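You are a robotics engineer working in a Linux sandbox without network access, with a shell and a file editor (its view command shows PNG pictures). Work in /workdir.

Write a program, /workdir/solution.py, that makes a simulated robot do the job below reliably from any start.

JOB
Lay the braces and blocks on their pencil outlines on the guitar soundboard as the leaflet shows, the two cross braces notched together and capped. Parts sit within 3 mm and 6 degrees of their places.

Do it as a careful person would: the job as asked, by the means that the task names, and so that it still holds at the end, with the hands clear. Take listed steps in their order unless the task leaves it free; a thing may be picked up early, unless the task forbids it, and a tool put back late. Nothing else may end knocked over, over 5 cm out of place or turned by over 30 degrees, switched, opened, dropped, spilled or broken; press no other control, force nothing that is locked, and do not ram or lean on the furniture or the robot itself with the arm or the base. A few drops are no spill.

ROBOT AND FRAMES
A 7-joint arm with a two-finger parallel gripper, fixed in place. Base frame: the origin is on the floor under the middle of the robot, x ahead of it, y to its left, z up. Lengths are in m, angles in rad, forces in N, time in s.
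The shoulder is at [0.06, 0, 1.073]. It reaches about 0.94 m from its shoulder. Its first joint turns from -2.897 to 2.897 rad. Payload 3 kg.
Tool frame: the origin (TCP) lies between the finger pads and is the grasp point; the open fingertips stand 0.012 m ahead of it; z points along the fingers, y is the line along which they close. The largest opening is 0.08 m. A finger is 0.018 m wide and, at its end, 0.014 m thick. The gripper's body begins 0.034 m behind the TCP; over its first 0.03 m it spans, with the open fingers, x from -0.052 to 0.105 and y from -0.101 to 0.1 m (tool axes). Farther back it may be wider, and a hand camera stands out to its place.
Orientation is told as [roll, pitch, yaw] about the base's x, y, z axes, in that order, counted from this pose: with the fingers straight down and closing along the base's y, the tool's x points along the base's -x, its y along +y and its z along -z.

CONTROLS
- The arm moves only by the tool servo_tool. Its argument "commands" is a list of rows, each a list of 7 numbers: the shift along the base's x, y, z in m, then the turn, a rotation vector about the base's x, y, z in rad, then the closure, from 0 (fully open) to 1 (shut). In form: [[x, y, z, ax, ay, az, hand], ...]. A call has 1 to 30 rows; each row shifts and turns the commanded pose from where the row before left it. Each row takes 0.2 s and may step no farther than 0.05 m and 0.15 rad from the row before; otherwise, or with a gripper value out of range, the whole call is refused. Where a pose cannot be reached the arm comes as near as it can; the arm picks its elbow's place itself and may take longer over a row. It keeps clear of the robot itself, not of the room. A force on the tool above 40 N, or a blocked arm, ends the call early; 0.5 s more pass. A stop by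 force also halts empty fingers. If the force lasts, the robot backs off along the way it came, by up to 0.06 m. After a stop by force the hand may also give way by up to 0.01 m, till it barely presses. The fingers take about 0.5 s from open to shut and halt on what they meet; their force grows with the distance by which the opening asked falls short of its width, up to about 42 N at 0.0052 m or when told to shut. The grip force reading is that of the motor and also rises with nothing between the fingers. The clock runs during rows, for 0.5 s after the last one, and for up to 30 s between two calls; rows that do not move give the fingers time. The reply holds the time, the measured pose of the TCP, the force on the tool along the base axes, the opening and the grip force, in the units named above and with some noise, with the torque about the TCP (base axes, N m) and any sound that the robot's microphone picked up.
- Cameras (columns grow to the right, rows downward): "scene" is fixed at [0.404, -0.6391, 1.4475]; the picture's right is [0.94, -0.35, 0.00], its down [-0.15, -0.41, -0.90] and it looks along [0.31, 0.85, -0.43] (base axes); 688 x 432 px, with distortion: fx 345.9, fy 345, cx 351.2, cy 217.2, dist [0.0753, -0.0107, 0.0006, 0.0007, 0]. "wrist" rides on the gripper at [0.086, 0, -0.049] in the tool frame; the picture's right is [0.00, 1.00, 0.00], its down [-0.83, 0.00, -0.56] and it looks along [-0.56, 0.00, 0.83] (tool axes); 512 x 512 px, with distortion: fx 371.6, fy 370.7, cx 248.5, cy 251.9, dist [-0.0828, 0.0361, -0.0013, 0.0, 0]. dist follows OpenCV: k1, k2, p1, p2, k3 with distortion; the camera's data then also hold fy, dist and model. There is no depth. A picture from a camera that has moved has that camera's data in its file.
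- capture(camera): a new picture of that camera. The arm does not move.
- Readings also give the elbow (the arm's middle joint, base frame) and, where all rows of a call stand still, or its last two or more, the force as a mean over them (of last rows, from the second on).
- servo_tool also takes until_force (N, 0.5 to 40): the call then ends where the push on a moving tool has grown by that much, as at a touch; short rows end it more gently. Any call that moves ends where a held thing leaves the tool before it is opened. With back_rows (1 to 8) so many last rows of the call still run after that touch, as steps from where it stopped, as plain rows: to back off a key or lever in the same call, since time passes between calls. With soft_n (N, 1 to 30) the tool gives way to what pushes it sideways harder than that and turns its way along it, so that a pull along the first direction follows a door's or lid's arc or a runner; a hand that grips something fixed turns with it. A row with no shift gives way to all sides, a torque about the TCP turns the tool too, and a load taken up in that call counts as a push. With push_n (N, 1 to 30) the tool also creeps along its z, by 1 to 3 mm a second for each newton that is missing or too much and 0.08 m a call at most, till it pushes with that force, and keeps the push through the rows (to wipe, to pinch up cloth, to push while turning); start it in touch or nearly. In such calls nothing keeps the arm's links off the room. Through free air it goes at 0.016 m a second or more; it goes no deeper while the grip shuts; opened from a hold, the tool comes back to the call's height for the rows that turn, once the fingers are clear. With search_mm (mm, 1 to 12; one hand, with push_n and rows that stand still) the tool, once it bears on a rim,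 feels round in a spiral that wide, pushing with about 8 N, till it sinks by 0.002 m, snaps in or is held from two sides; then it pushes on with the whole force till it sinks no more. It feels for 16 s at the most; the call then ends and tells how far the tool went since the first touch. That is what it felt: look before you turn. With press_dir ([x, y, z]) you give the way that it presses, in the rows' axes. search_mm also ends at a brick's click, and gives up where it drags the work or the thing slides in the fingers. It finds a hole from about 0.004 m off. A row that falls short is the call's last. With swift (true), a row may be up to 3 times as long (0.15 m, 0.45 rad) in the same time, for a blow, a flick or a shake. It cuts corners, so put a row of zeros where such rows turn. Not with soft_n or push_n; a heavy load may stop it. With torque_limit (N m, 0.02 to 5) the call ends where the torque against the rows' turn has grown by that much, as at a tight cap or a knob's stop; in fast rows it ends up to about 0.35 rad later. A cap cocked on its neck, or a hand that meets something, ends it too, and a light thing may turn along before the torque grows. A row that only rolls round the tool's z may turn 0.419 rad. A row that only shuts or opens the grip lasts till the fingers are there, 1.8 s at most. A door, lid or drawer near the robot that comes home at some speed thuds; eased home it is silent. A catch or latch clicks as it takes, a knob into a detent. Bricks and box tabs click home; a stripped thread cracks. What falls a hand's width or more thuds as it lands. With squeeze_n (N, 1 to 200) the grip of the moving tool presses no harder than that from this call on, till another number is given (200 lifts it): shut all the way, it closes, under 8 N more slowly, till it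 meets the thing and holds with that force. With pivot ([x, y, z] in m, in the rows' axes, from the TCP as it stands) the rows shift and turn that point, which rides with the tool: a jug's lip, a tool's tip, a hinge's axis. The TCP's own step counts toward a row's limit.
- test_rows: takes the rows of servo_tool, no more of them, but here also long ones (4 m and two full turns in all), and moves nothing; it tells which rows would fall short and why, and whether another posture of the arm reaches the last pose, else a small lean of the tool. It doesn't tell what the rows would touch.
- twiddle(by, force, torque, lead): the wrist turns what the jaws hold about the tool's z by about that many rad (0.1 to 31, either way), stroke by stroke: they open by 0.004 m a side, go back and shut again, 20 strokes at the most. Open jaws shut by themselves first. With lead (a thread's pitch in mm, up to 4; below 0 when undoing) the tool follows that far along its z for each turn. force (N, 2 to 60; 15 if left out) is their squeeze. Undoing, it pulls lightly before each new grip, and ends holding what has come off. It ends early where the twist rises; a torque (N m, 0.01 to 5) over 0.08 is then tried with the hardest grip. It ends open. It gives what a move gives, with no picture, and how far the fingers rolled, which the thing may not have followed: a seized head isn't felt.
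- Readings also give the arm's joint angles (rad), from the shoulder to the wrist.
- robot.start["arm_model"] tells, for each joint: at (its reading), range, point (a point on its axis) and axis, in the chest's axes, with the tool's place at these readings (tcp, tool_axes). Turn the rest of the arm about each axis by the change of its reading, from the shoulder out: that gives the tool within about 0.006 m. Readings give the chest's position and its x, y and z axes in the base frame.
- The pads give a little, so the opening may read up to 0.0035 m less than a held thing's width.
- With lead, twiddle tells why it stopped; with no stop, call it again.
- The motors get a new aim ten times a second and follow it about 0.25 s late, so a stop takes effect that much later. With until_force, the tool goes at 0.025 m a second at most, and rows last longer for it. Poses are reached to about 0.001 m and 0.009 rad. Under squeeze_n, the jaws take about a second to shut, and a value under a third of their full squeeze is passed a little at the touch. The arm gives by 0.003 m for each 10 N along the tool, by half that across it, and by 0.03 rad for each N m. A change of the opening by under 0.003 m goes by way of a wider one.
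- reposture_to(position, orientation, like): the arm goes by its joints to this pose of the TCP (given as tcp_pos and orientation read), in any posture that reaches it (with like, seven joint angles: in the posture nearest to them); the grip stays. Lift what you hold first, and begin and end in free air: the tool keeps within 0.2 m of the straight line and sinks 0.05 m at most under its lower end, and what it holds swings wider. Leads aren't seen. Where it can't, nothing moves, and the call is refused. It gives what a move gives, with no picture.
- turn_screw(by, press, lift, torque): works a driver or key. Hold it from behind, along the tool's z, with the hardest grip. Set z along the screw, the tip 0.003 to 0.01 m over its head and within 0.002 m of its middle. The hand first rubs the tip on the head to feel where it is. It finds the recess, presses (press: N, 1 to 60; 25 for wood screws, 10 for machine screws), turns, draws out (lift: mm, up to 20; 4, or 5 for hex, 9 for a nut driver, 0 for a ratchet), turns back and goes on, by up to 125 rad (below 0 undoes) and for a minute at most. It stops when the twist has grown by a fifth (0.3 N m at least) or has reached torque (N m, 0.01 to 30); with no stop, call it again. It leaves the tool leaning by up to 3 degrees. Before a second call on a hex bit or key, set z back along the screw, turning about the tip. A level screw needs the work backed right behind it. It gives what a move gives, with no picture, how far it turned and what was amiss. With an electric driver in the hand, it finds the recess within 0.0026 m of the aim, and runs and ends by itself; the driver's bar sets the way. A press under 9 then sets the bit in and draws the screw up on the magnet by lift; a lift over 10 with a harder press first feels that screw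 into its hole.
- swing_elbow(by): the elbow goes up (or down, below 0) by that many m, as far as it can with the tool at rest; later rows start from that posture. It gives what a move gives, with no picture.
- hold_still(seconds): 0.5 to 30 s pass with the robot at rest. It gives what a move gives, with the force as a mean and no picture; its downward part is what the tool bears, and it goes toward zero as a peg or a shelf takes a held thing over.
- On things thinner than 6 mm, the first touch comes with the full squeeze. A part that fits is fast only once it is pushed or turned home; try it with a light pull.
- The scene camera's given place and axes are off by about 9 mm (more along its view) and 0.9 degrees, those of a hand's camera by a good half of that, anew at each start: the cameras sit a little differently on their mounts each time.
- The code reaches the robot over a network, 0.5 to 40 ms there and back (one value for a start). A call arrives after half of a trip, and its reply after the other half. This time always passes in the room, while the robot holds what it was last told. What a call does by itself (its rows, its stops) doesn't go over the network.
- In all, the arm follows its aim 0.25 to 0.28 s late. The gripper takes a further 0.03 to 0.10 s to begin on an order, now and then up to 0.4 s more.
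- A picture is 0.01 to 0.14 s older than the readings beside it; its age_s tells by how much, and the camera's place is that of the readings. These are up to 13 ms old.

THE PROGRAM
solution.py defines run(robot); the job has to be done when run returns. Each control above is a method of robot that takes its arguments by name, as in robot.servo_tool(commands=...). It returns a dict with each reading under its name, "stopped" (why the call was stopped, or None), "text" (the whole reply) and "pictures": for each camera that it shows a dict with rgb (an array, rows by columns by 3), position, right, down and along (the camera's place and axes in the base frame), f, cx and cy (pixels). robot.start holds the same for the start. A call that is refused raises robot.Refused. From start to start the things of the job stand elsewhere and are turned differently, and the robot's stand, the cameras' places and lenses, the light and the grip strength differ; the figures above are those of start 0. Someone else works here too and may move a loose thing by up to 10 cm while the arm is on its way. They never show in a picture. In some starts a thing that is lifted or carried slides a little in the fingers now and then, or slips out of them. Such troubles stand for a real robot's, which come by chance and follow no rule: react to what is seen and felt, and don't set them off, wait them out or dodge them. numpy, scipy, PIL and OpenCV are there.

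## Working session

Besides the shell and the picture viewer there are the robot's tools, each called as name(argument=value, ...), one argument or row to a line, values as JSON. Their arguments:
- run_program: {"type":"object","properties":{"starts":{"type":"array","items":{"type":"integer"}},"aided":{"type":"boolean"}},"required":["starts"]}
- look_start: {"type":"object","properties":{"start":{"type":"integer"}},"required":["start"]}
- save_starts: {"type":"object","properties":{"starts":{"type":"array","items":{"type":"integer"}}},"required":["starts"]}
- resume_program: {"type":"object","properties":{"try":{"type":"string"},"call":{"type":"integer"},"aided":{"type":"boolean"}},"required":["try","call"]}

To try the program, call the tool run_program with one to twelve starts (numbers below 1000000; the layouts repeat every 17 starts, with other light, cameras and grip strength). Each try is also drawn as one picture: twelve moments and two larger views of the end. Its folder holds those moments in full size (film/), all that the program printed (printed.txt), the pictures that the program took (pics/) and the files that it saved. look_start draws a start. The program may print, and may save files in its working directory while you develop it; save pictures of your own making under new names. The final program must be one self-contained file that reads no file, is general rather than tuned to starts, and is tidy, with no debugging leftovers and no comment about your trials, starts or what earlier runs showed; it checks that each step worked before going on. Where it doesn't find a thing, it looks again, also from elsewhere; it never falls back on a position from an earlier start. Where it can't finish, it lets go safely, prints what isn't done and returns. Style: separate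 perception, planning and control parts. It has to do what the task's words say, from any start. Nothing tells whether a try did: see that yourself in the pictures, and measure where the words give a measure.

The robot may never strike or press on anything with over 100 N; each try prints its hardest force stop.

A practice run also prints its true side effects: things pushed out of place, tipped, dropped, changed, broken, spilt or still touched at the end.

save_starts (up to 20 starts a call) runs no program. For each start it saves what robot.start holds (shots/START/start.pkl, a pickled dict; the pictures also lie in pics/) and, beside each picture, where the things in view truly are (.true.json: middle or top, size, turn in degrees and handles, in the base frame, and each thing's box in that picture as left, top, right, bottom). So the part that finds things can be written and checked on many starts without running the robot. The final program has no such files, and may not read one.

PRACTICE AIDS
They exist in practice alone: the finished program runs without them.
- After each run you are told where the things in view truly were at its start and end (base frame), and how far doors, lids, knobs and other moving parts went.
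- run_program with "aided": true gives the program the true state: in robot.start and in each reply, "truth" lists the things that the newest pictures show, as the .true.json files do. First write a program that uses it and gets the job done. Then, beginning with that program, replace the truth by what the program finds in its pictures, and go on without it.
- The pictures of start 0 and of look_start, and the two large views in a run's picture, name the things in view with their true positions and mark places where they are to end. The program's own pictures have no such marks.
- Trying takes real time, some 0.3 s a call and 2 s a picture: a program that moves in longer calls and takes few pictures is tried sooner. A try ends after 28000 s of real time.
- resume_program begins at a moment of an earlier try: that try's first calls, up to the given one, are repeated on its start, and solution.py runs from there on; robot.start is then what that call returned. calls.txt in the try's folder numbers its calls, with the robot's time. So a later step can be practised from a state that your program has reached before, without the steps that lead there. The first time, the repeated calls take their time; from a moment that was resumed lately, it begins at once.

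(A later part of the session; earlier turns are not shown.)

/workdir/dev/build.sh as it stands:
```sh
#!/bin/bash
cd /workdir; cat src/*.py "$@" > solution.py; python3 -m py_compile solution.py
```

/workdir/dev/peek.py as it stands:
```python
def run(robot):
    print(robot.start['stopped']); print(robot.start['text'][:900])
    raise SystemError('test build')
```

```bash
cd /workdir && cp dev/peek.py solution.py
```

```text
(no output)
```

resume_program(
  try="028_start2017",
  call=158,
)

```text
start 2017: the program crashed; ended at 183 s after 0 calls; force stops 0; side effects: br plate is still touched; picture: runs/037_start2017/film.png
truly, at the start (base frame, m): rosewood bridge plate middle [0.277, 0.643, 0.762], turned -48.0 degrees; wide flat brace middle [0.235, 0.667, 0.762], turned 42.0 degrees; soundhole strip middle [0.137, 0.578, 0.763], turned 42.0 degrees; soundhole strip middle [0.086, 0.531, 0.763], turned 42.0 degrees; short soundhole block middle [0.044, 0.596, 0.756], turned 27.0 degrees; lower cross brace middle [0.142, 0.764, 0.758], turned -163.0 degrees; upper cross brace middle [0.15, 0.657, 0.759], turned 42.0 degrees; rosewood lap cap middle [0.177, 0.552, 0.762], turned 42.0 degrees; thick upper bar middle [0.794, 0.048, 0.755], turned 144.0 degrees; long tone bar middle [0.733, 0.175, 0.758], turned 45.0 degrees; long tone bar middle [0.704, 0.204, 0.758], turned 45.0 degrees; neck block middle [0.716, -0.017, 0.768], turned 114.0 degrees; tail block middle [0.685, 0.338, 0.768], turned 135.0 degrees; finger brace middle [0.711, 0.288, 0.757], turned 45.0 degrees; finger brace middle [0.655, 0.232, 0.757], turned 45.0 degrees; finger brace middle [0.598, 0.175, 0.757], turned 45.0 degrees
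truly, at the end (base frame, m): rosewood bridge plate middle [0.277, 0.644, 0.762], turned -48.0 degrees; soundhole strip middle [0.137, 0.578, 0.763], turned 42.0 degrees; soundhole strip middle [0.086, 0.531, 0.763], turned 42.0 degrees; short soundhole block middle [0.044, 0.596, 0.756], turned 27.0 degrees; lower cross brace middle [0.141, 0.764, 0.758], turned -163.0 degrees; upper cross brace middle [0.15, 0.657, 0.759], turned 42.0 degrees; thick upper bar middle [0.794, 0.048, 0.755], turned 144.0 degrees; long tone bar middle [0.733, 0.175, 0.758], turned 45.0 degrees; long tone bar middle [0.704, 0.204, 0.758], turned 45.0 degrees; neck block middle [0.716, -0.017, 0.768], turned 114.0 degrees; tail block middle [0.685, 0.338, 0.768], turned 135.0 degrees; finger brace middle [0.711, 0.288, 0.757], turned 45.0 degrees; finger brace middle [0.655, 0.232, 0.757], turned 45.0 degrees; cross brace board middle [0.168, 0.636, 0.75], turned -48.0 degrees; red mini plug middle [0.362, 0.803, 0.745], turned 135.0 degrees; red mini plug middle [0.337, 0.829, 0.745], turned 135.0 degrees
None
t: 183.5
tcp_pos: [0.2771, 0.6441, 0.7728]
orientation: [0.004, 0.0, 0.736]
wrist_force: [0.1, -0.3, 0.3]
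mean force: [0.08, 0.2, -0.02]
moment: [0.01, 0.01, 0.02]
width: 0.031
grip_force: 18.1
joint angles: [1.312, 0.822, -0.075, 1.648, 0.091, 0.674, 0.454]
elbow: [0.1384, 0.2755, 1.2293]
joints allow a turn about the tool's z of: [1.92, -4.712]
chest position: [0.0001, 0.0003, 1.0732]
chest axes: [[1.0, 0.0, 0.0], [0.0, 1.0, 0.0], [0.0, 0.0, 1.0]]
Traceback (most recent call last):
  File "solution.py", line 3, in run
    raise SystemError('test build')
SystemError: test build
```

```bash
cd /workdir && dev/build.sh && cmp solution.py dev/final_027.py && echo restored
```

```text
restored
```

```bash
cd /workdir && cp dev/peek.py solution.py
```

```text
(no output)
```

resume_program(
  try="028_start2017",
  call=165,
)

```text
start 2017: the program crashed; ended at 194 s after 0 calls; force stops 0; side effects: br plate is still touched; picture: runs/038_start2017/film.png
truly, at the start (base frame, m): rosewood bridge plate middle [0.277, 0.643, 0.762], turned -48.0 degrees; wide flat brace middle [0.235, 0.667, 0.762], turned 42.0 degrees; soundhole strip middle [0.137, 0.578, 0.763], turned 42.0 degrees; soundhole strip middle [0.086, 0.531, 0.763], turned 42.0 degrees; short soundhole block middle [0.044, 0.596, 0.756], turned 27.0 degrees; lower cross brace middle [0.142, 0.764, 0.758], turned -163.0 degrees; upper cross brace middle [0.15, 0.657, 0.759], turned 42.0 degrees; rosewood lap cap middle [0.177, 0.552, 0.762], turned 42.0 degrees; thick upper bar middle [0.794, 0.048, 0.755], turned 144.0 degrees; long tone bar middle [0.733, 0.175, 0.758], turned 45.0 degrees; long tone bar middle [0.704, 0.204, 0.758], turned 45.0 degrees; neck block middle [0.716, -0.017, 0.768], turned 114.0 degrees; tail block middle [0.685, 0.338, 0.768], turned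 135.0 degrees; finger brace middle [0.711, 0.288, 0.757], turned 45.0 degrees; finger brace middle [0.655, 0.232, 0.757], turned 45.0 degrees; finger brace middle [0.598, 0.175, 0.757], turned 45.0 degrees
truly, at the end (base frame, m): rosewood bridge plate middle [0.461, 0.367, 0.772], turned -45.0 degrees; wide flat brace middle [0.319, 0.508, 0.766], turned 45.0 degrees; soundhole strip middle [0.137, 0.578, 0.763], turned 42.0 degrees; soundhole strip middle [0.086, 0.531, 0.763], turned 42.0 degrees; short soundhole block middle [0.044, 0.596, 0.756], turned 27.0 degrees; lower cross brace middle [0.141, 0.764, 0.758], turned -163.0 degrees; upper cross brace middle [0.15, 0.657, 0.759], turned 42.0 degrees; rosewood lap cap middle [0.177, 0.552, 0.762], turned 42.0 degrees; thick upper bar middle [0.794, 0.048, 0.755], turned 144.0 degrees; long tone bar middle [0.733, 0.175, 0.758], turned 45.0 degrees; guitar soundboard middle [0.428, 0.4, 0.753], turned -45.0 degrees; tone bar board middle [0.673, 0.157, 0.746], turned -45.0 degrees; bracing leaflet middle [0.655, 0.63, 0.873], turned -46.0 degrees; cross brace board middle [0.168, 0.636, 0.75], turned -48.0 degrees; blue harness lead middle [0.897, 0.374, 0.742]; red mini plug middle [0.362, 0.803, 0.745], turned 135.0 degrees
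None
t: 193.9
tcp_pos: [0.4612, 0.3669, 0.7824]
orientation: [0.0, 0.004, 0.782]
wrist_force: [0.1, -0.3, 0.2]
moment: [0.01, 0.04, 0.0]
width: 0.0312
grip_force: 18.5
joint angles: [0.888, 0.517, -0.131, 2.215, 0.157, 0.421, -0.152]
elbow: [0.2134, 0.1676, 1.3058]
joints allow a turn about the tool's z of: [2.793, -4.363]
chest position: [0.0001, 0.0003, 1.0732]
chest axes: [[1.0, 0.0, 0.0], [0.0, 1.0, 0.0], [0.0, 0.0, 1.0]]
Traceback (most recent call last):
  File "solution.py", line 3, in run
    raise SystemError('test build')
SystemError: test build
```

```bash
cd /workdir && dev/build.sh && cmp solution.py dev/final_027.py && echo restored
```

```text
restored
```

```bash
cd /workdir && for d in runs/027_* runs/028_*; do cmp -s solution.py $d/solution.py || echo "DIFFERS $d"; done; F="runs/027_*/printed.txt runs/028_*/printed.txt"; echo done $(grep -l "All parts lie" $F | wc -l); echo slips $(grep -l slipped $F | wc -l) tries, $(cat $F | grep -c slipped) times; echo missed/moved $(grep -lE "moved|isn't where|didn't shut" $F | wc -l); cat $F | sort | uniq -c
```

```text
done 22
slips 7 tries, 8 times
missed/moved 9
     22 All parts lie on their outlines.
      2 Trying again: the finger brace has been moved.
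      6 Trying again: the finger brace isn't where it was seen.
      4 Trying again: the fingers didn't shut on the finger brace.
      1 Trying again: the fingers met something over the lap cap.
      1 Trying again: the lap cap isn't where it was seen.
      8 Trying again: the part slipped out of the fingers.
      2 Trying again: the short soundhole block has been moved.
      3 Trying again: the short soundhole block isn't where it was seen.
```

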